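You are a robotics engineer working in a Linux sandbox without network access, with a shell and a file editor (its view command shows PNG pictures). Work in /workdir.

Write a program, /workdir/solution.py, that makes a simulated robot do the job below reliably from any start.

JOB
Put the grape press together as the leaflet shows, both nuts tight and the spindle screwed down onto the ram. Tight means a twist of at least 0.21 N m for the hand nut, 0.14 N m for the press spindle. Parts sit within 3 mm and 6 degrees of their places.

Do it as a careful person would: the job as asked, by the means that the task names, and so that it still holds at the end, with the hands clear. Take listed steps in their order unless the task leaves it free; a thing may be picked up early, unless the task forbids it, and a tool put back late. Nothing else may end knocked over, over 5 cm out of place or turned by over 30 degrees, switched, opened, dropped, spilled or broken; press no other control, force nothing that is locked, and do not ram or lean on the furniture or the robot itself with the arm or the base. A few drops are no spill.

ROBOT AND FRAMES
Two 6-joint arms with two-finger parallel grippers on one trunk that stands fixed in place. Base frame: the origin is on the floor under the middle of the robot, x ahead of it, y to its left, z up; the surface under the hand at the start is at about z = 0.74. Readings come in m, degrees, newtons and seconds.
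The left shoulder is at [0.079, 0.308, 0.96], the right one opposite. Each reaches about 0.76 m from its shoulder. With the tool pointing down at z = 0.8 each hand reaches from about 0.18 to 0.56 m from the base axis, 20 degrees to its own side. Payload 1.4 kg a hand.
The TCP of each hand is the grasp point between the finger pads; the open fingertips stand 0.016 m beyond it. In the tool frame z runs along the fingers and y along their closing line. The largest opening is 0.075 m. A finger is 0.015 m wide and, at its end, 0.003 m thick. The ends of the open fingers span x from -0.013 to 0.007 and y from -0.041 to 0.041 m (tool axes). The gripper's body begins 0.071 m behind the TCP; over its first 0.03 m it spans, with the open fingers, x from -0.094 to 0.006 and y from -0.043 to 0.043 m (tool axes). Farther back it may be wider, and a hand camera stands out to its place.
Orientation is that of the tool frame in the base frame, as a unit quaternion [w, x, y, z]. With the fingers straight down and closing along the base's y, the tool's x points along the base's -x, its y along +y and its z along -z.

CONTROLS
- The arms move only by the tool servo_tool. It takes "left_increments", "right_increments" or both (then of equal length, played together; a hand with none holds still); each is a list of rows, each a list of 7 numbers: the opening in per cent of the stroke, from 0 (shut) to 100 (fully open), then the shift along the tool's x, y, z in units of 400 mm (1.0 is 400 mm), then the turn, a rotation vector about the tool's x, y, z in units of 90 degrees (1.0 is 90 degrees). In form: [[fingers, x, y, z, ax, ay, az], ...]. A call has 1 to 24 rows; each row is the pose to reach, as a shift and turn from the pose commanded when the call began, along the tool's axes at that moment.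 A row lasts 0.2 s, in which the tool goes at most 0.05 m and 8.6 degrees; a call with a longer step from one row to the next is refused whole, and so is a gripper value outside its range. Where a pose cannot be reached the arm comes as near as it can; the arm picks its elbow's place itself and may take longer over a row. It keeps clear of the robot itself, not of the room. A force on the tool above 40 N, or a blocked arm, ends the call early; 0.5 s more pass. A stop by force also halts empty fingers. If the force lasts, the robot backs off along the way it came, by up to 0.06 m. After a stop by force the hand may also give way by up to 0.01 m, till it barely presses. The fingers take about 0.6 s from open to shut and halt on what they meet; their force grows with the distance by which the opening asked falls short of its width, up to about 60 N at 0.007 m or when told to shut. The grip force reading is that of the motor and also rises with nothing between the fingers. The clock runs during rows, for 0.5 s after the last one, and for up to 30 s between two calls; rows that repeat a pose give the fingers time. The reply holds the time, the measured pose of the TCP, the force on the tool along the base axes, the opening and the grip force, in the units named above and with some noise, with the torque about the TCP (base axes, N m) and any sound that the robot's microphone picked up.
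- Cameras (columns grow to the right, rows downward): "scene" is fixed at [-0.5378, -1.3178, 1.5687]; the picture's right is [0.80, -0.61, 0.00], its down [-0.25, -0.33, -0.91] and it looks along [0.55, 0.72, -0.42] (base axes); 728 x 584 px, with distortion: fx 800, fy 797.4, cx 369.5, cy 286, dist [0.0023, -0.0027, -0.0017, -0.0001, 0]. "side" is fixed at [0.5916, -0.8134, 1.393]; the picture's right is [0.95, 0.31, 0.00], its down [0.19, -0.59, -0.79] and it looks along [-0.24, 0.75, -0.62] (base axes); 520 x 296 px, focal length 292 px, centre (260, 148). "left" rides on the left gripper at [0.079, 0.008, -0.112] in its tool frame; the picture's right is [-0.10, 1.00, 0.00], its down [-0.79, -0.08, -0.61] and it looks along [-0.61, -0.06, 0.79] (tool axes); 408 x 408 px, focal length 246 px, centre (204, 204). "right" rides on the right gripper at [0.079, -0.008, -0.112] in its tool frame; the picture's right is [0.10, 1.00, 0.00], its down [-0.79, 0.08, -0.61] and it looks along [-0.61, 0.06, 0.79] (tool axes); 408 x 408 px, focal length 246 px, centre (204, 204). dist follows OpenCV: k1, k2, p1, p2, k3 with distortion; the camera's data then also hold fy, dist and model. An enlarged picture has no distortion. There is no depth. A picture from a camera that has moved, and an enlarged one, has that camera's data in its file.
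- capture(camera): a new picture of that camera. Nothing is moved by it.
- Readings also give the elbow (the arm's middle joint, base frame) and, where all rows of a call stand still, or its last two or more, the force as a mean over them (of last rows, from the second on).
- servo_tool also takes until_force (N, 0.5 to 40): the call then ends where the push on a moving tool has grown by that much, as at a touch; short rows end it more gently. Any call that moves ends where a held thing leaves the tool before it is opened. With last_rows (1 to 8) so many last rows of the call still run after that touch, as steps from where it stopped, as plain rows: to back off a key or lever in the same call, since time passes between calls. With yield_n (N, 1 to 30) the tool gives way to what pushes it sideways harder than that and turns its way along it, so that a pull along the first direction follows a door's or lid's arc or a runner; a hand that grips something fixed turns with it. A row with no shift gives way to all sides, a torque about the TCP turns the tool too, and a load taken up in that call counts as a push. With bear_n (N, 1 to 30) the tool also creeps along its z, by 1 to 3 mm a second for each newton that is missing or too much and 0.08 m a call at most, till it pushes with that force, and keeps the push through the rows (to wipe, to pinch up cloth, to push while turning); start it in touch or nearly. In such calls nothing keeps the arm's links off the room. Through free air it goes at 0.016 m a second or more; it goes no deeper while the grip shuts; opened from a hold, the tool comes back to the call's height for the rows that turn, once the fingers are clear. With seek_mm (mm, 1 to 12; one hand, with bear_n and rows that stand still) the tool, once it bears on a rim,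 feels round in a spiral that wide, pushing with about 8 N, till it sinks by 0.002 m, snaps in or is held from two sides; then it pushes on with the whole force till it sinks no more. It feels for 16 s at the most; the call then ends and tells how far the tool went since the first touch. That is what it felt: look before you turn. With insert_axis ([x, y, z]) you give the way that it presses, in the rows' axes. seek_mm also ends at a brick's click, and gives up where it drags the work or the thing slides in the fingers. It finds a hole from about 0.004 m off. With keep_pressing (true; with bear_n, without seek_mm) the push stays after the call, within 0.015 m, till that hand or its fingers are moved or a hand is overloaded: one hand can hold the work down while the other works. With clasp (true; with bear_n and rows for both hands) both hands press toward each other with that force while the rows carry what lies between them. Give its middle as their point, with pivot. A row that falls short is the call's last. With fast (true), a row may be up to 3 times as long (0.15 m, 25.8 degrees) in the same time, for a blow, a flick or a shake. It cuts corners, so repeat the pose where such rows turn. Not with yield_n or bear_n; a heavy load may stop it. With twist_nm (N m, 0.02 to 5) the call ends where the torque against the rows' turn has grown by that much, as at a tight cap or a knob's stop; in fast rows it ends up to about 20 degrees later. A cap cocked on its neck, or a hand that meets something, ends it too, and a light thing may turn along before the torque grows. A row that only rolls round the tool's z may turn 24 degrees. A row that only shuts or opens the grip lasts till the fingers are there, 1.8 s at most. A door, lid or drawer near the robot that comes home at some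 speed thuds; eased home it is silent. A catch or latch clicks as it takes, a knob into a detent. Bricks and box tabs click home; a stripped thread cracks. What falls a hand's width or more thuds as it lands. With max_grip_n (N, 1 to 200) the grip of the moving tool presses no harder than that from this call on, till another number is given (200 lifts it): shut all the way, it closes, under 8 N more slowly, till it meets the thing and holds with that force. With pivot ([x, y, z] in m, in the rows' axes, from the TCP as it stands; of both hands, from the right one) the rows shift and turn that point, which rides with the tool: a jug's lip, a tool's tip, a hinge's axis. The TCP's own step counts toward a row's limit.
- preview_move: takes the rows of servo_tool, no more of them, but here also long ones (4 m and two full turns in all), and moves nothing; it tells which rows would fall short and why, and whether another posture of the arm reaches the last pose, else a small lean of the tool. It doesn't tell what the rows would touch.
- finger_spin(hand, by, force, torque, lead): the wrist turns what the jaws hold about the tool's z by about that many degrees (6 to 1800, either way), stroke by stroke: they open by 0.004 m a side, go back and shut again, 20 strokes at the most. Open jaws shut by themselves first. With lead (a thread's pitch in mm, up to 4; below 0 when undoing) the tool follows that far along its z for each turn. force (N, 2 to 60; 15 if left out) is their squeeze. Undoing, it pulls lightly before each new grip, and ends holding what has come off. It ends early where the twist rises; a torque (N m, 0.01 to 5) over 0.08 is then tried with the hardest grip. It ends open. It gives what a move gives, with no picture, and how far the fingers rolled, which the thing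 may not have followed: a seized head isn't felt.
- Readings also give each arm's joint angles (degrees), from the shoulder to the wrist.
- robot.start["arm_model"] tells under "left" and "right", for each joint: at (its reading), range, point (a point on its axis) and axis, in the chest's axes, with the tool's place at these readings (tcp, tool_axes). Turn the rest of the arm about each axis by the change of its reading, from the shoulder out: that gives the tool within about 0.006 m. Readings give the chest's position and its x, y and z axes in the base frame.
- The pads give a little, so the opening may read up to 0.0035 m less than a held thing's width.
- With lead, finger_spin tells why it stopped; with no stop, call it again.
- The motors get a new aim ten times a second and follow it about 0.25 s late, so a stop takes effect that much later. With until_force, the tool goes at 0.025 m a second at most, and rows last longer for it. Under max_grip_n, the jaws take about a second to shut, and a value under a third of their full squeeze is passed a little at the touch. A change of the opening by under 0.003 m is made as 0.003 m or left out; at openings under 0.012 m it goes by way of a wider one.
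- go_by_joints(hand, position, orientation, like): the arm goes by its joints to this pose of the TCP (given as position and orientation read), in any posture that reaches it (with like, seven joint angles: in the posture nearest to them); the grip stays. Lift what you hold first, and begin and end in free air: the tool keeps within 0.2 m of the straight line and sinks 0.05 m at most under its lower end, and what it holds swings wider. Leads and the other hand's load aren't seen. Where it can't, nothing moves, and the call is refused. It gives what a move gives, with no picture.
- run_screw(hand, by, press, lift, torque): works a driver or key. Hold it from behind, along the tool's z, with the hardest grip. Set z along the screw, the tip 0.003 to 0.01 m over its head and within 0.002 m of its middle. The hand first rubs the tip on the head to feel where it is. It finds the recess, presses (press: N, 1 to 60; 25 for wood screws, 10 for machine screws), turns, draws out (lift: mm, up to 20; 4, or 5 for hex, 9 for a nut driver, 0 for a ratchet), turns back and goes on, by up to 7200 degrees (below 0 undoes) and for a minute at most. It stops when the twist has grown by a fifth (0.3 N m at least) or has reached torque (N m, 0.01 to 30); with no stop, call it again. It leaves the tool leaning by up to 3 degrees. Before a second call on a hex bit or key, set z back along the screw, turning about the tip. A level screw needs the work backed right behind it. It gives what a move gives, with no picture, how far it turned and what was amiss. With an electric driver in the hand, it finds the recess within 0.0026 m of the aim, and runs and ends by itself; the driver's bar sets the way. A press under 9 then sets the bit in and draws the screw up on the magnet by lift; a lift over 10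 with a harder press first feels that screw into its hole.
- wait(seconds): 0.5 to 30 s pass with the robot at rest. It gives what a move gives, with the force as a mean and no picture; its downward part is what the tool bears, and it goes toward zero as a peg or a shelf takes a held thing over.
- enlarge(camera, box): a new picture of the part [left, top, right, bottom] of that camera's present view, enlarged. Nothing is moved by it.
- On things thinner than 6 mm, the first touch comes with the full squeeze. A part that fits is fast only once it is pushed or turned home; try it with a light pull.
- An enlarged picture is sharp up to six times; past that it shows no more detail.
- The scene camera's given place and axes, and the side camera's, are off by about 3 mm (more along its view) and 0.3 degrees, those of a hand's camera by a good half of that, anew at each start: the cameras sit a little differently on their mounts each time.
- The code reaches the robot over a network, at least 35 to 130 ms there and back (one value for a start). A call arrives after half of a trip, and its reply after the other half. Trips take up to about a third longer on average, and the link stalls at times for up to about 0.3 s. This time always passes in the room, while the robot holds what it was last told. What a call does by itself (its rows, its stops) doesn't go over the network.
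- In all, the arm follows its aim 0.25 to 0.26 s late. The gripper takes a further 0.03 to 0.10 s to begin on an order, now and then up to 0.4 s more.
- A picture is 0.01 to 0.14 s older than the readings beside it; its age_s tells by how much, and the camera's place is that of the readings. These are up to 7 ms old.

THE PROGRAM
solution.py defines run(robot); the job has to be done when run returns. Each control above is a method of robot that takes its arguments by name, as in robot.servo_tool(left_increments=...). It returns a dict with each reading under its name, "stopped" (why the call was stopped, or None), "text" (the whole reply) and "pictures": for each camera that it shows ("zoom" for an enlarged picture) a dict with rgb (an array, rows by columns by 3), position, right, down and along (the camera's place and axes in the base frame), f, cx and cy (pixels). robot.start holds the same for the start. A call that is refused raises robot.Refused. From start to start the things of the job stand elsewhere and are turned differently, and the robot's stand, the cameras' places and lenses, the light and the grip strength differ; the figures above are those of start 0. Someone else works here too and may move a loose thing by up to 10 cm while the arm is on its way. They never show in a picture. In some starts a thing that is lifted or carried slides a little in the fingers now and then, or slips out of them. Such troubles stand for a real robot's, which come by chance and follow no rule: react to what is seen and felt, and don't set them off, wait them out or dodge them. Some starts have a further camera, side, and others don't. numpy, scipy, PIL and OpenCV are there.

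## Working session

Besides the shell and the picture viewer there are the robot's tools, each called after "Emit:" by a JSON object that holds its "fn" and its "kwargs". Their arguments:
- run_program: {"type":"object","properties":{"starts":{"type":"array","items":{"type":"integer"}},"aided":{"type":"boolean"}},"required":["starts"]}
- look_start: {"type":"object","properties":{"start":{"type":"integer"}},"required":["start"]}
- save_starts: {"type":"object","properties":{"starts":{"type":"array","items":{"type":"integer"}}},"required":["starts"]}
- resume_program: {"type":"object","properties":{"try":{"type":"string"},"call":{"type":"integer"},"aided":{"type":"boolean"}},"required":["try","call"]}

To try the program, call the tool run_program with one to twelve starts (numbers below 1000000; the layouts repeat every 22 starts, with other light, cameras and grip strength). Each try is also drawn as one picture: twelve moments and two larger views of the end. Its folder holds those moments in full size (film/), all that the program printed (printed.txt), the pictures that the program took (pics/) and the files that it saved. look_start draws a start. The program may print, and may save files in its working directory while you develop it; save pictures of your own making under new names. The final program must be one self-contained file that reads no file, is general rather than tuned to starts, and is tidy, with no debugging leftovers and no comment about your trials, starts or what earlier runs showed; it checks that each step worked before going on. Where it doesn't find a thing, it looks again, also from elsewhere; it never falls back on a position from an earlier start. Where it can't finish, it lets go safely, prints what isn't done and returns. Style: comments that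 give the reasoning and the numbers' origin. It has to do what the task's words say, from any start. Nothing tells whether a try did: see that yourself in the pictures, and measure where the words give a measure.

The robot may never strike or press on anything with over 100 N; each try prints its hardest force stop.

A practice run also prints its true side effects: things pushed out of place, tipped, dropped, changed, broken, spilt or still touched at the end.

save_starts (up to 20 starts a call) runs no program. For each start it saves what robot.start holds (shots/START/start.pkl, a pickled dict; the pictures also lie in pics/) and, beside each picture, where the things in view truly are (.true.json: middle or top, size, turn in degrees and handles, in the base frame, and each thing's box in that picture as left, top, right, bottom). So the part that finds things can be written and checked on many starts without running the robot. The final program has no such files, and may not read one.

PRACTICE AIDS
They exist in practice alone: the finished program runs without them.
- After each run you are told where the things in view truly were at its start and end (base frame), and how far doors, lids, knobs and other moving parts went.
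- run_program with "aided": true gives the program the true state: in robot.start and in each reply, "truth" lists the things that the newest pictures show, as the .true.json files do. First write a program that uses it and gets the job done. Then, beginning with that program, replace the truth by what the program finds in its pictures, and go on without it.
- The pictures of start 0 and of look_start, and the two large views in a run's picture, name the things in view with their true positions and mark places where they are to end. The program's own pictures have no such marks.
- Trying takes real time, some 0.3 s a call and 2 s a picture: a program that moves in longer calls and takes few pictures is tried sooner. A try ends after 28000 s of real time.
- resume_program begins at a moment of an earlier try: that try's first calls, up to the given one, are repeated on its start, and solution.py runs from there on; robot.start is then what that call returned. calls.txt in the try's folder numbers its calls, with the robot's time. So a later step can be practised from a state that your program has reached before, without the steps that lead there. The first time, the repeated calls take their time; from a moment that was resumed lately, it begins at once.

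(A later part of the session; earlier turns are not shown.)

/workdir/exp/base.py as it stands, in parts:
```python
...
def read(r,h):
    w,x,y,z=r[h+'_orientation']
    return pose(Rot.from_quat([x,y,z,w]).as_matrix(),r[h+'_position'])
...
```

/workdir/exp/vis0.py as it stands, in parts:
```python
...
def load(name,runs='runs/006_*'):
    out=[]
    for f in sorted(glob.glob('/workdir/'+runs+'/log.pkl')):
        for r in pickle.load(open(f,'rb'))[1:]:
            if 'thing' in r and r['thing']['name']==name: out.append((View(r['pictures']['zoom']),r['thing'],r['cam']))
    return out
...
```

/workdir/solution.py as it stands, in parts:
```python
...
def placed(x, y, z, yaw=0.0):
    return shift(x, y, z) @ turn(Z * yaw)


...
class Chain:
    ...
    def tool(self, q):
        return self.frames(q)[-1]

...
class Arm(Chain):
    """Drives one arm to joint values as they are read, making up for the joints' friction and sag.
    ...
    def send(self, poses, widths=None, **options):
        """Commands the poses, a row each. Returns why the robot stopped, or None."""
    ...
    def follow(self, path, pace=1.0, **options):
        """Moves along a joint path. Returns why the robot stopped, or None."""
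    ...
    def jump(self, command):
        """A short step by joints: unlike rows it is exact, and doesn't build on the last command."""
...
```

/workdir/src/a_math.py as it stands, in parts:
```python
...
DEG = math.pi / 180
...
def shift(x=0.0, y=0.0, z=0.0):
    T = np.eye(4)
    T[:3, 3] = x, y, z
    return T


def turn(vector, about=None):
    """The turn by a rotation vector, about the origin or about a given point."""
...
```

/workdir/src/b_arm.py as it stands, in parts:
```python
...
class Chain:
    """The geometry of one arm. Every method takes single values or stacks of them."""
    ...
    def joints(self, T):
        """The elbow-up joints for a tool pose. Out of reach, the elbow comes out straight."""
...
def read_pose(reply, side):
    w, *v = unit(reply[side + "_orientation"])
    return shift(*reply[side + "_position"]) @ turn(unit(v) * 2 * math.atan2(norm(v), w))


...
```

View /workdir/mine/m.png

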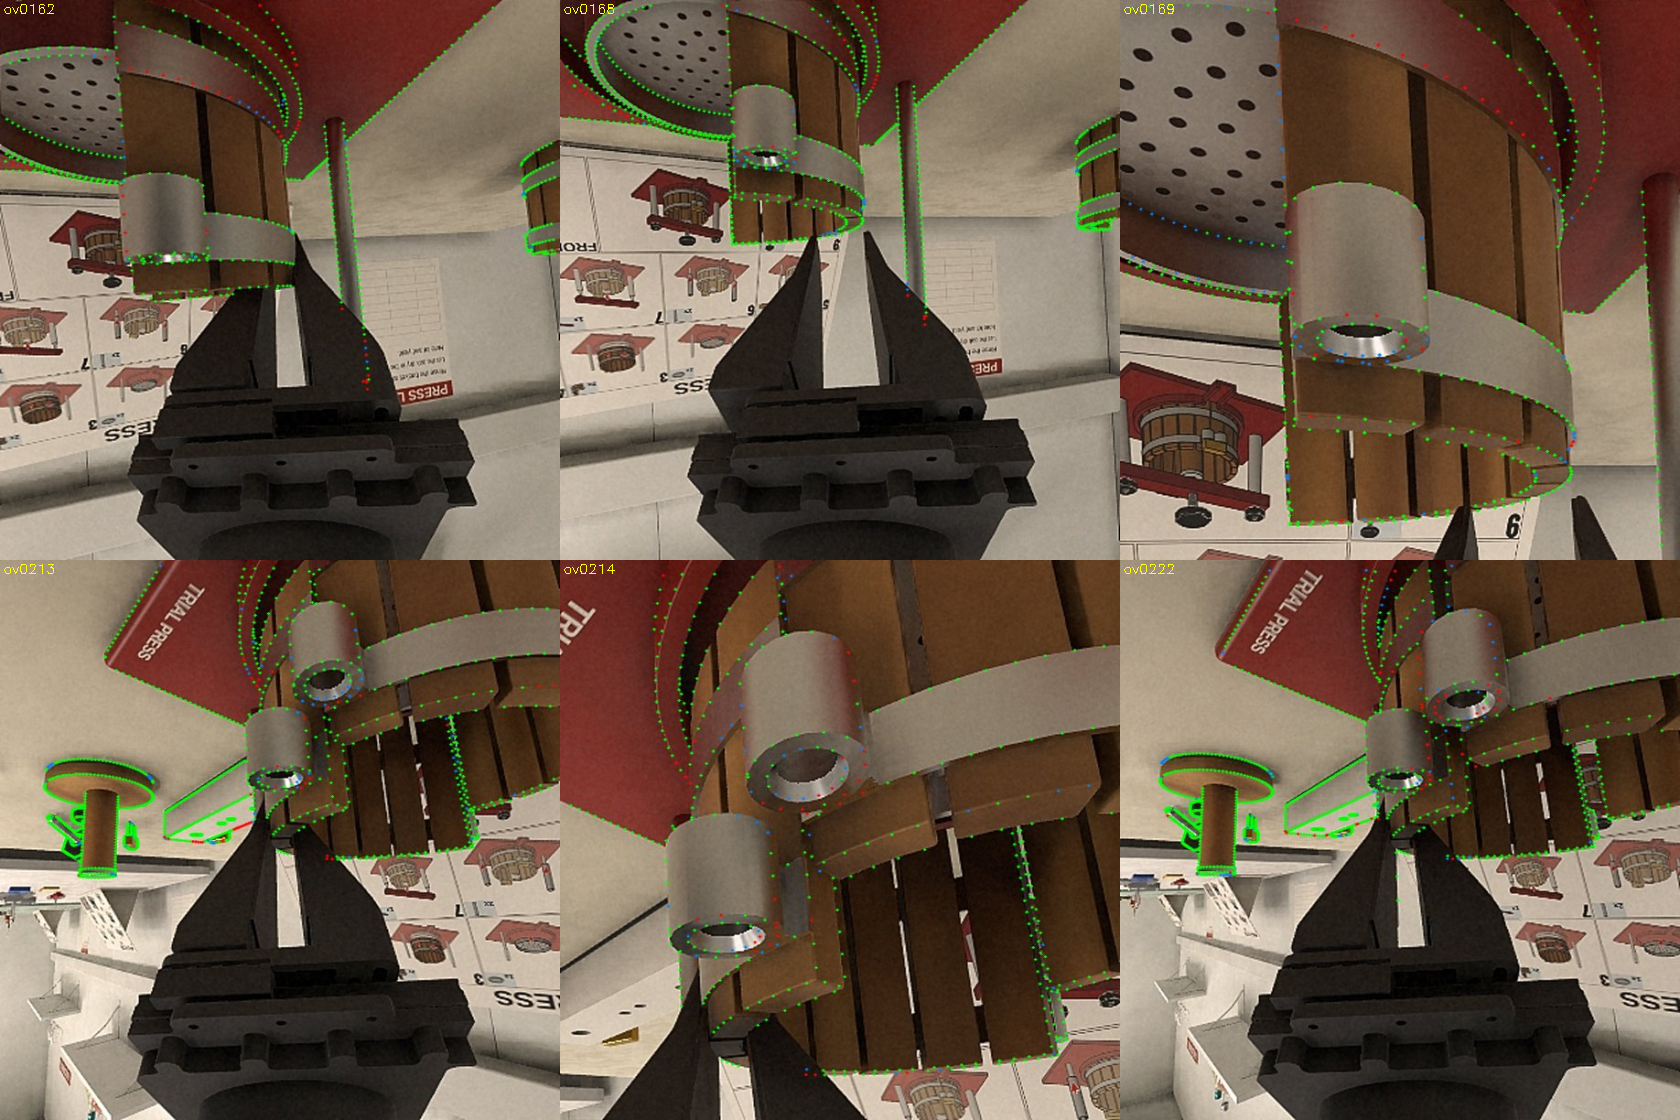

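```bash
cd /workdir; export OMP_NUM_THREADS=1 OPENBLAS_NUM_THREADS=1; cat > exp/an3.py <<'E'
exec(open('/workdir/exp/load.py').read())
L=pickle.load(open(sys.argv[1]+'/log.pkl','rb')); a,b=map(int,sys.argv[2:4]); side=sys.argv[4]; c=Chain(side,[0,0,.96]); q0=None; cmd=None
for i,(n,k,r) in enumerate(L,1):
    if side+'_position' not in r: continue
    q=c.joints(read_pose(r,side))
    if n=='go_by_joints' and k['hand']==side: cmd=read_pose({side+'_position':k['position'],side+'_orientation':k['orientation']},side)
    elif n=='servo_tool' and side+'_increments' in k and cmd is not None:
        row=np.array(k[side+'_increments'][-1]); cmd=cmd@shift(*row[1:4]*.4)@turn(row[4:]*90*DEG)
        if r['stopped']: cmd=read_pose(r,side)
    if a<=i<=b and cmd is not None: print(i,n[:2],'dq',' '.join('%5.2f'%x for x in (q-q0)/DEG),' ahead',' '.join('%5.2f'%x for x in (c.joints(cmd)-q)/DEG),'F',r[side+'_ft_force'])
    q0=q
E
python3 exp/an3.py runs/017_start0 79 101 left; python3 exp/an3.py runs/017_start0 132 164 left;python3 exp/an3.py runs/017_start0 193 217 left
```

```text
79 se dq -0.38  1.65  0.07 -1.39  0.47 -0.13  ahead -0.32  0.20  0.32 -1.09  0.12 -0.24 F [0.1, 0.5, -1.1]
80 go dq -0.02 -0.05  0.07 -0.55 -0.18 -0.02  ahead -0.28 -1.38 -0.57 -0.54 -0.43  0.52 F [-0.2, -1.5, -2.1]
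81 go dq -0.10 -0.72  0.20  0.06 -0.24  0.52  ahead -0.18 -1.16 -1.09  0.27 -0.45  0.16 F [0.4, -0.9, -0.8]
82 go dq  0.25  0.16 -0.22  0.31 -0.04 -0.52  ahead  0.16  0.46 -1.16  0.03 -0.43 -0.28 F [-1.7, 0.5, -1.6]
83 go dq -0.21  0.31 -0.64  0.14  0.13  0.41  ahead -0.32  0.20 -0.62 -0.94 -0.56  0.06 F [0.2, 1.2, -0.9]
86 go dq -0.38 -0.13  0.03 -0.22 -0.07 -0.85  ahead -0.26 -1.50  0.48 -1.10 -0.49 -0.17 F [1.0, -0.7, -1.1]
89 se dq  0.14  2.35  1.41 -3.77  0.01  0.24  ahead  0.06  0.12  0.84 -1.34 -0.50  0.19 F [0.6, -0.7, -1.0]
90 go dq -0.23 -0.18  0.94 -0.91 -0.03 -0.08  ahead -0.14 -1.38 -0.09 -0.43 -0.51 -0.21 F [0.2, -0.1, -2.0]
91 go dq  0.27 -0.02 -0.57  1.01 -0.00  0.02  ahead  0.08 -1.36 -0.88 -0.26 -0.55 -0.22 F [-0.6, 1.1, -2.2]
92 go dq -0.29  0.10  0.25 -1.02  0.03 -0.18  ahead -0.06  0.23 -0.06 -0.24 -0.64 -0.04 F [-0.6, 0.1, -1.0]
93 go dq  0.24 -0.11 -0.79  1.37 -0.32  0.24  ahead  0.09 -1.35 -0.34 -0.77 -0.41  0.22 F [-0.7, 0.3, -2.9]
94 go dq -0.14  0.13  0.98 -1.35  0.45  0.00  ahead -0.10  0.20 -0.21 -0.19  0.09  0.21 F [0.7, -0.1, -0.8]
95 go dq  0.20 -0.09 -0.58  0.98 -0.35  0.06  ahead  0.01 -1.38 -0.54 -0.66 -0.44  0.16 F [-0.1, -0.2, -1.9]
98 go dq  0.02 -0.07  0.17 -0.29  0.13 -0.09  ahead  0.10 -1.29  0.08 -0.76  0.09 -0.23 F [0.8, -0.6, -2.4]
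101 se dq -0.10  0.09  0.69 -1.10 -0.07 -0.24  ahead  0.21  0.96 -0.37 -0.61  0.11  0.01 F [0.9, 0.0, 0.3]
132 se dq  0.32  0.46 -0.14 -0.30  0.12  0.15  ahead  0.18  0.62 -1.48 -1.25 -0.78 -0.06 F [-1.1, 0.4, -0.7]
133 go dq -0.11 -0.04 -0.47 -0.37 -0.02  0.07  ahead  0.01 -1.02 -1.01 -0.88 -0.76 -0.45 F [0.4, -0.4, -1.3]
134 go dq -0.06  0.00 -0.58 -0.37 -0.56 -0.32  ahead  0.08 -1.13 -1.00 -0.95 -0.81 -0.32 F [0.1, 0.6, -1.8]
137 go dq  0.25 -0.12 -0.00  0.18  0.07  0.60  ahead  0.24 -1.01 -1.08 -0.35 -0.93 -0.18 F [-0.8, 0.6, -1.9]
138 go dq -0.11 -0.10 -0.02 -0.17 -0.09 -0.38  ahead  0.07 -1.07 -1.09 -0.96 -0.94 -0.48 F [0.6, 0.6, -1.2]
141 go dq  0.14  0.24 -0.30  0.22  0.11 -0.19  ahead  0.28  0.40 -0.88 -0.58 -0.14 -0.21 F [-2.1, 1.3, -1.3]
144 go dq  0.01  0.01 -0.03  0.02  0.01  0.01  ahead  0.37  0.33 -0.79 -0.68 -0.18  0.14 F [-0.9, 1.3, -2.1]
145 go dq  0.20 -0.18  0.54 -0.60 -0.09  0.55  ahead  0.21 -1.06 -0.24 -0.56 -0.91 -0.22 F [1.2, -1.4, -2.3]
148 se dq -0.04  7.34  6.54 -13.17 -0.08 -0.64  ahead  0.22  0.15  0.66 -1.93 -0.07 -0.23 F [-0.2, -0.6, -0.6]
151 se dq -1.35  2.13 -1.47  0.13 -0.79 -1.79  ahead -0.03 -0.35  0.04 -1.38 -0.79  0.05 F [-2.6, 1.5, -1.1]
152 go dq  0.19 -0.36  0.52 -0.20  0.23  0.27  ahead -0.22 -1.49  0.29 -1.18 -0.23  0.20 F [1.4, -1.6, -1.3]
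153 go dq -0.28 -0.57  0.61 -0.40 -0.23  0.17  ahead -0.18 -1.19  0.02 -1.06 -0.84  0.20 F [0.3, 0.0, -1.0]
156 go dq -0.23  0.11 -0.15  0.22  0.08 -0.19  ahead -0.24  0.23 -0.79 -0.75 -0.15 -0.19 F [-0.2, 0.9, 0.0]
159 se dq  0.07  2.31  1.89 -4.43 -0.00  0.01  ahead -0.08  0.44 -0.40 -0.68 -0.15 -0.17 F [-0.7, -0.1, -1.1]
160 go dq -0.13  0.17 -0.19  0.27  0.14 -0.01  ahead -0.27  0.28 -1.10 -0.54 -0.30 -0.16 F [-0.6, 0.7, -1.4]
161 go dq -0.05 -0.01 -0.19 -0.08 -0.15  0.23  ahead -0.25  0.27 -1.08 -0.38 -0.83 -0.00 F [0.4, 0.6, -0.9]
164 se dq -0.01  0.26  0.11 -0.52  0.04 -0.22  ahead -0.23  0.85  0.16 -1.44 -0.87 -0.24 F [-0.2, 1.0, 3.3]
193 se dq -0.10  0.87 -0.15 -0.93 -0.13 -0.06  ahead -0.17  0.24 -0.76 -1.84 -0.34  0.29 F [-1.4, 0.5, -1.1]
194 go dq  0.34 -0.15 -0.10 -0.25  0.13  0.10  ahead -0.10 -1.24 -0.66 -1.59 -0.44  0.19 F [-1.0, 0.1, -1.0]
195 go dq -0.39 -0.17 -0.02 -1.20 -0.34 -0.07  ahead -0.22 -1.33 -0.95 -1.43 -0.13  0.37 F [-0.4, -0.8, -1.8]
196 go dq  0.17 -0.08 -0.43  0.38  0.52 -0.03  ahead -0.04 -1.31 -0.73 -0.98  0.29  0.56 F [-1.1, 0.4, -2.0]
197 go dq -0.09 -0.03  0.24 -0.51 -0.16  0.28  ahead  0.04 -1.26  0.04 -1.24 -0.39  0.42 F [-0.3, 0.8, -0.7]
198 go dq  0.06  0.01 -0.28  0.52 -0.00 -0.25  ahead -0.00 -1.27 -0.63 -1.15 -0.50  0.04 F [-1.3, 1.4, -2.3]
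199 go dq -0.02 -0.07  0.15 -0.18 -0.30  0.36  ahead  0.04 -1.20  0.12 -1.49 -0.33  0.31 F [1.2, -0.7, -1.3]
202 se dq  0.06  6.08  8.17 -14.15 -0.02 -0.20  ahead  0.02  0.15  0.48 -1.78 -0.32 -0.02 F [0.7, 0.4, -0.1]
205 se dq  0.99 -0.26  1.68 -1.14  0.80  0.92  ahead  0.35 -1.66  0.87 -2.18  0.35  0.31 F [1.4, -0.8, -1.7]
206 go dq  0.01 -0.38  0.63 -0.37 -0.06 -0.09  ahead  0.35 -1.29  0.25 -1.81  0.41 -0.01 F [0.5, -0.4, -0.7]
207 go dq  0.38  0.03  0.16 -0.34  0.68  0.16  ahead  0.24 -1.32  0.18 -1.72 -0.10 -0.16 F [0.6, -1.5, -1.4]
208 go dq -0.06 -0.10  0.25 -0.44 -0.41 -0.14  ahead -0.04 -1.19 -0.07 -1.27 -0.60 -0.02 F [0.0, 0.6, -1.6]
211 go dq -0.07  0.13 -0.02  0.03 -0.03 -0.10  ahead  0.06  0.25 -0.95 -0.77 -0.72  0.09 F [-0.9, 1.6, -0.8]
212 go dq  0.09 -0.12 -0.19  0.31 -0.27  0.20  ahead  0.29 -1.29 -0.96 -0.77 -0.52  0.33 F [-0.2, 0.4, -1.7]
215 se dq  0.09  0.69  0.86 -2.78  0.09 -0.30  ahead  0.20  1.86  0.68 -2.49 -0.61  0.20 F [-3.0, 0.3, 6.5]
216 go dq  0.01  0.02 -0.08  0.06  0.00  0.00  ahead  0.19  1.84  0.76 -2.55 -0.59  0.54 F [-2.0, 1.7, 5.8]
217 go dq -0.13  0.07  0.21 -0.58 -0.07 -0.18  ahead  0.32  2.78  0.97 -2.56 -0.52  0.85 F [-3.7, 0.4, 9.2]
```

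```bash
cd /workdir; export OMP_NUM_THREADS=1 OPENBLAS_NUM_THREADS=1; cat > exp/an4.py <<'E'
exec(open('/workdir/exp/load.py').read())
L=pickle.load(open(sys.argv[1]+'/log.pkl','rb')); a,b=map(int,sys.argv[2:4]); side=sys.argv[4]; c=Chain(side,[0,0,.96])
for i,(n,k,r) in enumerate(L,1):
    if side+'_position' not in r or not a<=i<=b: continue
    q=c.joints(read_pose(r,side)); print(i,n[:2],q/DEG,r[side+'_joint angles'],r['time_s'],end=' ')
    if n=='go_by_joints': print('cmd',c.joints(read_pose({side+'_position':k['position'],side+'_orientation':k['orientation']},side))/DEG,end='')
    print()
print(L[90][2]['text'])
E
python3 exp/an4.py runs/017_start0 88 101 left
```

```text
89 se [-35.54  45.54  88.23  44.57  -0.81 104.34] [35.5, 45.5, 0.0, 88.2, 44.6, 90.8, -104.3] 136.2 
90 go [-35.77  45.36  89.16  43.66  -0.84 104.26] [35.8, 45.4, 0.0, 89.1, 43.7, 90.8, -104.2] 137.0 cmd [-35.92  43.98  89.07  43.23  -1.35 104.05]
91 go [-35.5   45.34  88.59  44.66  -0.84 104.27] [35.5, 45.3, 0.0, 88.6, 44.6, 90.8, -104.2] 137.8 cmd [-35.41  43.98  87.71  44.4   -1.39 104.05]
92 go [-35.79  45.44  88.84  43.64  -0.81 104.09] [35.8, 45.4, 0.0, 88.8, 43.7, 90.8, -104.2] 138.7 cmd [-35.86  45.67  88.78  43.41  -1.45 104.05]
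93 go [-35.55  45.33  88.05  45.02  -1.13 104.33] [35.5, 45.3, 0.0, 88.1, 44.9, 91.1, -104.3] 139.5 cmd [-35.47  43.98  87.71  44.25  -1.53 104.54]
94 go [-35.69  45.46  89.03  43.66  -0.68 104.33] [35.7, 45.4, 0.0, 89.1, 43.7, 90.6, -104.4] 140.3 cmd [-35.79  45.65  88.82  43.48  -0.59 104.54]
95 go [-35.49  45.37  88.45  44.64  -1.03 104.39] [35.5, 45.3, 0.0, 88.6, 44.5, 91.0, -104.4] 141.1 cmd [-35.49  43.99  87.92  43.98  -1.47 104.54]
98 go [-35.47  45.3   88.63  44.35  -0.9  104.3 ] [35.5, 45.3, 0.0, 88.6, 44.4, 90.9, -104.3] 142.3 cmd [-35.37  44.    88.71  43.59  -0.81 104.07]
101 se [-35.57  45.39  89.32  43.25  -0.97 104.06] [35.6, 45.5, 0.0, 89.2, 43.4, 90.9, -104.0] 144.3 
time_s: 137.8
left_position: [0.4465, 0.0797, 0.7795]
left_orientation: [0.006, 0.939, 0.344, 0.013]
left_ft_force: [-0.6, 1.1, -2.2]
left_ft_torque: [0.05, 0.01, -0.02]
left_opening: 0.0031
left_grasp_force: 60.2
left_joint angles: [35.5, 45.3, 0.0, 88.6, 44.6, 90.8, -104.2]
left_elbow: [0.2291, 0.1791, 1.1462]
right_position: [0.1378, -0.4642, 1.0285]
right_orientation: [0.051, 0.507, 0.859, -0.035]
right_ft_force: [0.4, -0.3, -0.2]
right_ft_torque: [-0.04, 0.03, 0.0]
right_opening: 0.0096
right_grasp_force: 0.0
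right_joint angles: [-63.8, -15.4, 0.0, 105.9, 82.4, 90.2, -2.8]
right_elbow: [0.0379, -0.2551, 1.215]
chest position: [0.0, -0.0, 0.96]
chest axes: [[1.0, 0.0, 0.0], [0.0, 1.0, 0.0], [0.0, 0.0, 1.0]]
```

```bash
cd /workdir; cat > exp/t4.py <<'E'
def run(robot):
    np.set_printoptions(precision=2,suppress=True,linewidth=200,floatmode='fixed',sign=' ')
    f=open('say.txt','w'); a=Arm(robot,'left')
    q0=a.joints(placed(.5,.2,.9,-.2)@turn(Y*160*DEG)); a.follow([q0]); a.jump(q0); base=a.q.copy(); cmd=q0.copy()
    def go(d,rows=False):
        nonlocal cmd
        cmd=cmd+np.array(d)*DEG; b=a.q
        if rows: a.send([a.tool(cmd)])
        else: a.jump(cmd)
        return (a.q-b)/DEG,(cmd-a.q)/DEG
    for rows in (False,True):
        for j,s,n in((3,.2,7),(2,.2,7),(0,.1,5),(4,.2,6)):
            o=[go(np.eye(6)[j]*s*k,rows) for k in [1]*n+[-1]*(n+3)]
            print('rows' if rows else 'jump',j,'ahead',np.array([x[1][j] for x in o]),'others',np.abs(np.delete([x[0] for x in o],j,1)).max(0),file=f)
        for k in(0,0,.6,-1.2,1.2,-1.2,1.7,-1.8,1.8,-1.8,.7): print('sh',k,*go(np.eye(6)[1]*k,rows),file=f)
        for k in(1,1,-1,-1,1,-1,1,-1): print('el/wr',k,*go(np.array([0,0,1,-1,0,0])*k,rows),file=f)
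    f.close()
E
cat src/[ab]*.py exp/t4.py > solution.py
```

```text
(no output)
```

Emit:
{"fn": "run_program", "kwargs": {"starts": [0], "aided": true}}

```text
start 0: the program ran to its end; ended at 133 s after 164 calls; force stops 0; side effects: none; picture: runs/018_start0/film.png
truly, at the start (base frame, m): press pan middle [0.465, 0.045, 0.825], turned -95.0 degrees; strainer dish middle [0.306, 0.262, 0.748], turned 113.0 degrees; basket half middle [0.606, 0.268, 0.782], turned 91.0 degrees; basket half middle [0.525, 0.382, 0.782], turned -82.0 degrees; brass staple middle [0.595, -0.315, 0.759], turned 69.0 degrees; spacer tube middle [0.31, 0.405, 0.812], turned -91.0 degrees; brass staple middle [0.5, -0.406, 0.759], turned -59.0 degrees; spacer tube middle [0.38, 0.404, 0.812], turned -91.0 degrees; press ram middle [0.425, -0.258, 0.79], turned -30.0 degrees; crossbar middle [0.26, -0.173, 0.751], turned 88.0 degrees; hand nut middle [0.432, -0.363, 0.749], turned -130.0 degrees; hand nut middle [0.32, -0.278, 0.749], turned -118.0 degrees; press spindle middle [0.426, -0.438, 0.757], turned 75.0 degrees; spacer holder middle [0.345, 0.405, 0.765], turned -91.0 degrees; press parts holder middle [0.545, -0.22, 0.76], turned -90.0 degrees
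truly, at the end (base frame, m): press pan middle [0.465, 0.045, 0.825], turned -95.0 degrees; strainer dish middle [0.306, 0.262, 0.748], turned 113.0 degrees; basket half middle [0.606, 0.268, 0.782], turned 91.0 degrees; basket half middle [0.525, 0.382, 0.782], turned -82.0 degrees; brass staple middle [0.595, -0.315, 0.759], turned 69.0 degrees; spacer tube middle [0.31, 0.405, 0.812], turned -91.0 degrees; brass staple middle [0.5, -0.406, 0.759], turned -59.0 degrees; spacer tube middle [0.38, 0.404, 0.812], turned -91.0 degrees; press ram middle [0.425, -0.258, 0.79], turned -30.0 degrees; crossbar middle [0.26, -0.173, 0.751], turned 88.0 degrees; hand nut middle [0.432, -0.363, 0.749], turned -130.0 degrees; hand nut middle [0.32, -0.278, 0.749], turned -118.0 degrees; press spindle middle [0.426, -0.438, 0.757], turned 75.0 degrees; spacer holder middle [0.345, 0.405, 0.765], turned -91.0 degrees; press leaflet middle [0.732, -0.046, 0.873], turned -101.0 degrees; press parts holder middle [0.545, -0.22, 0.76], turned -90.0 degrees
```

```bash
cd /workdir; cat runs/018_start0/say.txt
```

```text
jump 3 ahead [ 0.47  0.67  0.50  0.70  0.23  0.44  0.01  0.01 -0.18 -0.34 -0.47 -0.70 -0.01 -0.21 -0.38 -0.37 -0.55] others [ 0.13  0.13  0.27  0.20  0.07]
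jump 2 ahead [ 0.04  0.25  0.26 -0.10  0.28 -0.14 -0.06 -0.06 -0.38 -0.52 -0.31 -0.37 -0.02 -0.25  0.08 -0.13  0.20] others [ 0.20  0.11  0.34  0.14  0.12]
jump 0 ahead [-0.03 -0.02  0.14  0.11  0.19  0.09  0.10 -0.02  0.00 -0.10 -0.10 -0.18 -0.29] others [ 0.08  0.12  0.12  0.15  0.19]
jump 4 ahead [ 0.06  0.27  0.35  0.56  0.52  0.23  0.10 -0.10 -0.25 -0.42 -0.40 -0.60 -0.43 -0.38 -0.60] others [ 0.17  0.10  0.15  0.32  0.09]
sh 0 [ 0.01 -0.01  0.01 -0.00  0.00  0.01] [-0.17  0.28 -0.14 -0.02 -0.60  0.02]
sh 0 [-0.01  0.03 -0.04  0.02 -0.00 -0.01] [-0.16  0.25 -0.10 -0.04 -0.60  0.03]
sh 0.6 [-0.10  0.26 -0.06  0.15 -0.11 -0.08] [-0.07  0.59 -0.04 -0.19 -0.49  0.11]
sh -1.2 [ 0.06 -0.19  0.08 -0.10 -0.12  0.08] [-0.12 -0.42 -0.12 -0.08 -0.38  0.03]
sh 1.2 [ 0.11  0.17 -0.08  0.02  0.03 -0.02] [-0.23  0.61 -0.04 -0.10 -0.41  0.04]
sh -1.2 [-0.01  0.01 -0.13  0.12  0.02  0.10] [-0.22 -0.60  0.09 -0.23 -0.42 -0.06]
sh 1.7 [-0.15  0.13  0.20 -0.19 -0.26 -0.10] [-0.07  0.97 -0.11 -0.03 -0.16  0.04]
sh -1.8 [ 0.00 -0.13  0.01  0.11  0.00  0.00] [-0.07 -0.71 -0.13 -0.14 -0.16  0.04]
sh 1.8 [-0.01  0.25 -0.03 -0.21 -0.11  0.01] [-0.06  0.84 -0.10  0.07 -0.05  0.03]
sh -1.8 [ 0.13  0.09 -0.05  0.18  0.18  0.08] [-0.19 -1.05 -0.05 -0.12 -0.23 -0.05]
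sh 0.7 [-0.11  0.06 -0.05 -0.12 -0.05 -0.10] [-0.09 -0.41 -0.00  0.00 -0.18  0.04]
el/wr 1 [ 0.04 -0.04  0.88 -0.83  0.02  0.04] [-0.13 -0.36  0.12 -0.17 -0.20  0.00]
el/wr 1 [-0.01  0.08  0.89 -0.97 -0.01 -0.01] [-0.12 -0.44  0.23 -0.19 -0.19  0.01]
el/wr -1 [ 0.00 -0.01  0.00  0.12  0.02 -0.00] [-0.12 -0.43 -0.77  0.68 -0.21  0.01]
el/wr -1 [-0.04 -0.01 -0.95  1.08  0.00 -0.04] [-0.08 -0.42 -0.82  0.61 -0.21  0.06]
el/wr 1 [ 0.02 -0.04  0.01 -0.33 -0.03  0.04] [-0.11 -0.38  0.17 -0.07 -0.17  0.01]
el/wr -1 [-0.03 -0.01  0.06  0.30  0.03 -0.05] [-0.08 -0.38 -0.89  0.63 -0.20  0.06]
el/wr 1 [ 0.02 -0.05  0.10 -0.40 -0.03  0.04] [-0.10 -0.33  0.01  0.03 -0.17  0.02]
el/wr -1 [ 0.01  0.08 -0.20  0.36  0.03 -0.01] [-0.10 -0.41 -0.79  0.67 -0.20  0.03]
rows 3 ahead [ 0.07  0.24  0.37  0.19 -0.24 -0.03 -0.49 -0.75 -0.34 -0.55 -0.45 -0.64 -0.37 -0.57 -0.48 -0.67 -0.40] others [ 0.11  0.19  0.51  0.20  0.11]
rows 2 ahead [ 0.10  0.48  0.46  0.51  0.25  0.44  0.44  0.10 -0.13 -0.50 -0.36 -0.32 -0.63 -0.74 -0.65 -0.86 -0.35] others [ 0.14  0.12  0.46  0.13  0.12]
rows 0 ahead [-0.04 -0.04  0.01  0.08  0.28  0.19  0.09  0.07 -0.03 -0.02 -0.13 -0.23 -0.29] others [ 0.08  0.10  0.17  0.30  0.27]
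rows 4 ahead [-0.04  0.15  0.36  0.20  0.40  0.62  0.41  0.22  0.01 -0.06 -0.26 -0.21 -0.42 -0.61 -0.33] others [ 0.08  0.13  0.19  0.19  0.10]
sh 0 [-0.02  0.12 -0.19  0.18  0.01 -0.02] [-0.11 -0.30  0.10 -0.26 -0.34  0.08]
sh 0 [-0.01  0.01 -0.01  0.00 -0.00 -0.01] [-0.10 -0.31  0.11 -0.26 -0.33  0.09]
sh 0.6 [ 0.01 -0.07  0.03  0.06  0.03  0.11] [-0.11  0.36  0.07 -0.32 -0.36 -0.03]
sh -1.2 [-0.00  0.07 -0.13  0.05 -0.13 -0.08] [-0.10 -0.91  0.20 -0.37 -0.22  0.06]
sh 1.2 [ 0.01 -0.11  0.87 -0.73  0.00 -0.00] [-0.11  0.40 -0.66  0.36 -0.23  0.06]
sh -1.2 [ 0.03 -0.00 -0.22  0.20  0.01  0.04] [-0.15 -0.80 -0.44  0.16 -0.24  0.02]
sh 1.7 [-0.08  0.11  0.05 -0.12 -0.14 -0.06] [-0.07  0.79 -0.49  0.28 -0.10  0.08]
sh -1.8 [ 0.07 -0.17 -0.03  0.18  0.14  0.04] [-0.14 -0.84 -0.46  0.10 -0.24  0.04]
sh 1.8 [-0.05  0.14 -0.01  0.00 -0.12 -0.03] [-0.08  0.82 -0.45  0.10 -0.12  0.07]
sh -1.8 [-0.01 -0.13 -0.17  0.03  0.08 -0.01] [-0.07 -0.85 -0.28  0.06 -0.20  0.08]
sh 0.7 [ 0.04  0.07 -0.13 -0.16 -0.01  0.05] [-0.11 -0.22 -0.15  0.22 -0.19  0.04]
el/wr 1 [ 0.02 -0.03  1.04 -1.12 -0.01  0.03] [-0.14 -0.19 -0.18  0.34 -0.18  0.01]
el/wr 1 [-0.05  0.02  0.96 -0.76  0.01 -0.06] [-0.09 -0.21 -0.15  0.10 -0.19  0.07]
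el/wr -1 [-0.06  0.04 -0.06  0.15 -0.12 -0.04] [-0.02 -0.25 -1.09  0.95 -0.07  0.11]
el/wr -1 [ 0.05 -0.03 -0.92  0.95  0.02  0.04] [-0.07 -0.22 -1.16  1.00 -0.09  0.07]
el/wr 1 [ 0.04  0.02  0.04 -0.30  0.10  0.02] [-0.11 -0.24 -0.21  0.30 -0.18  0.04]
el/wr -1 [-0.00 -0.11  0.00  0.47 -0.07 -0.01] [-0.10 -0.13 -1.21  0.82 -0.11  0.05]
el/wr 1 [ 0.03  0.05  0.06 -0.60  0.07  0.04] [-0.13 -0.18 -0.27  0.42 -0.18  0.01]
el/wr -1 [-0.09 -0.04 -0.06  0.45 -0.10 -0.07] [-0.05 -0.14 -1.21  0.97 -0.08  0.09]
```

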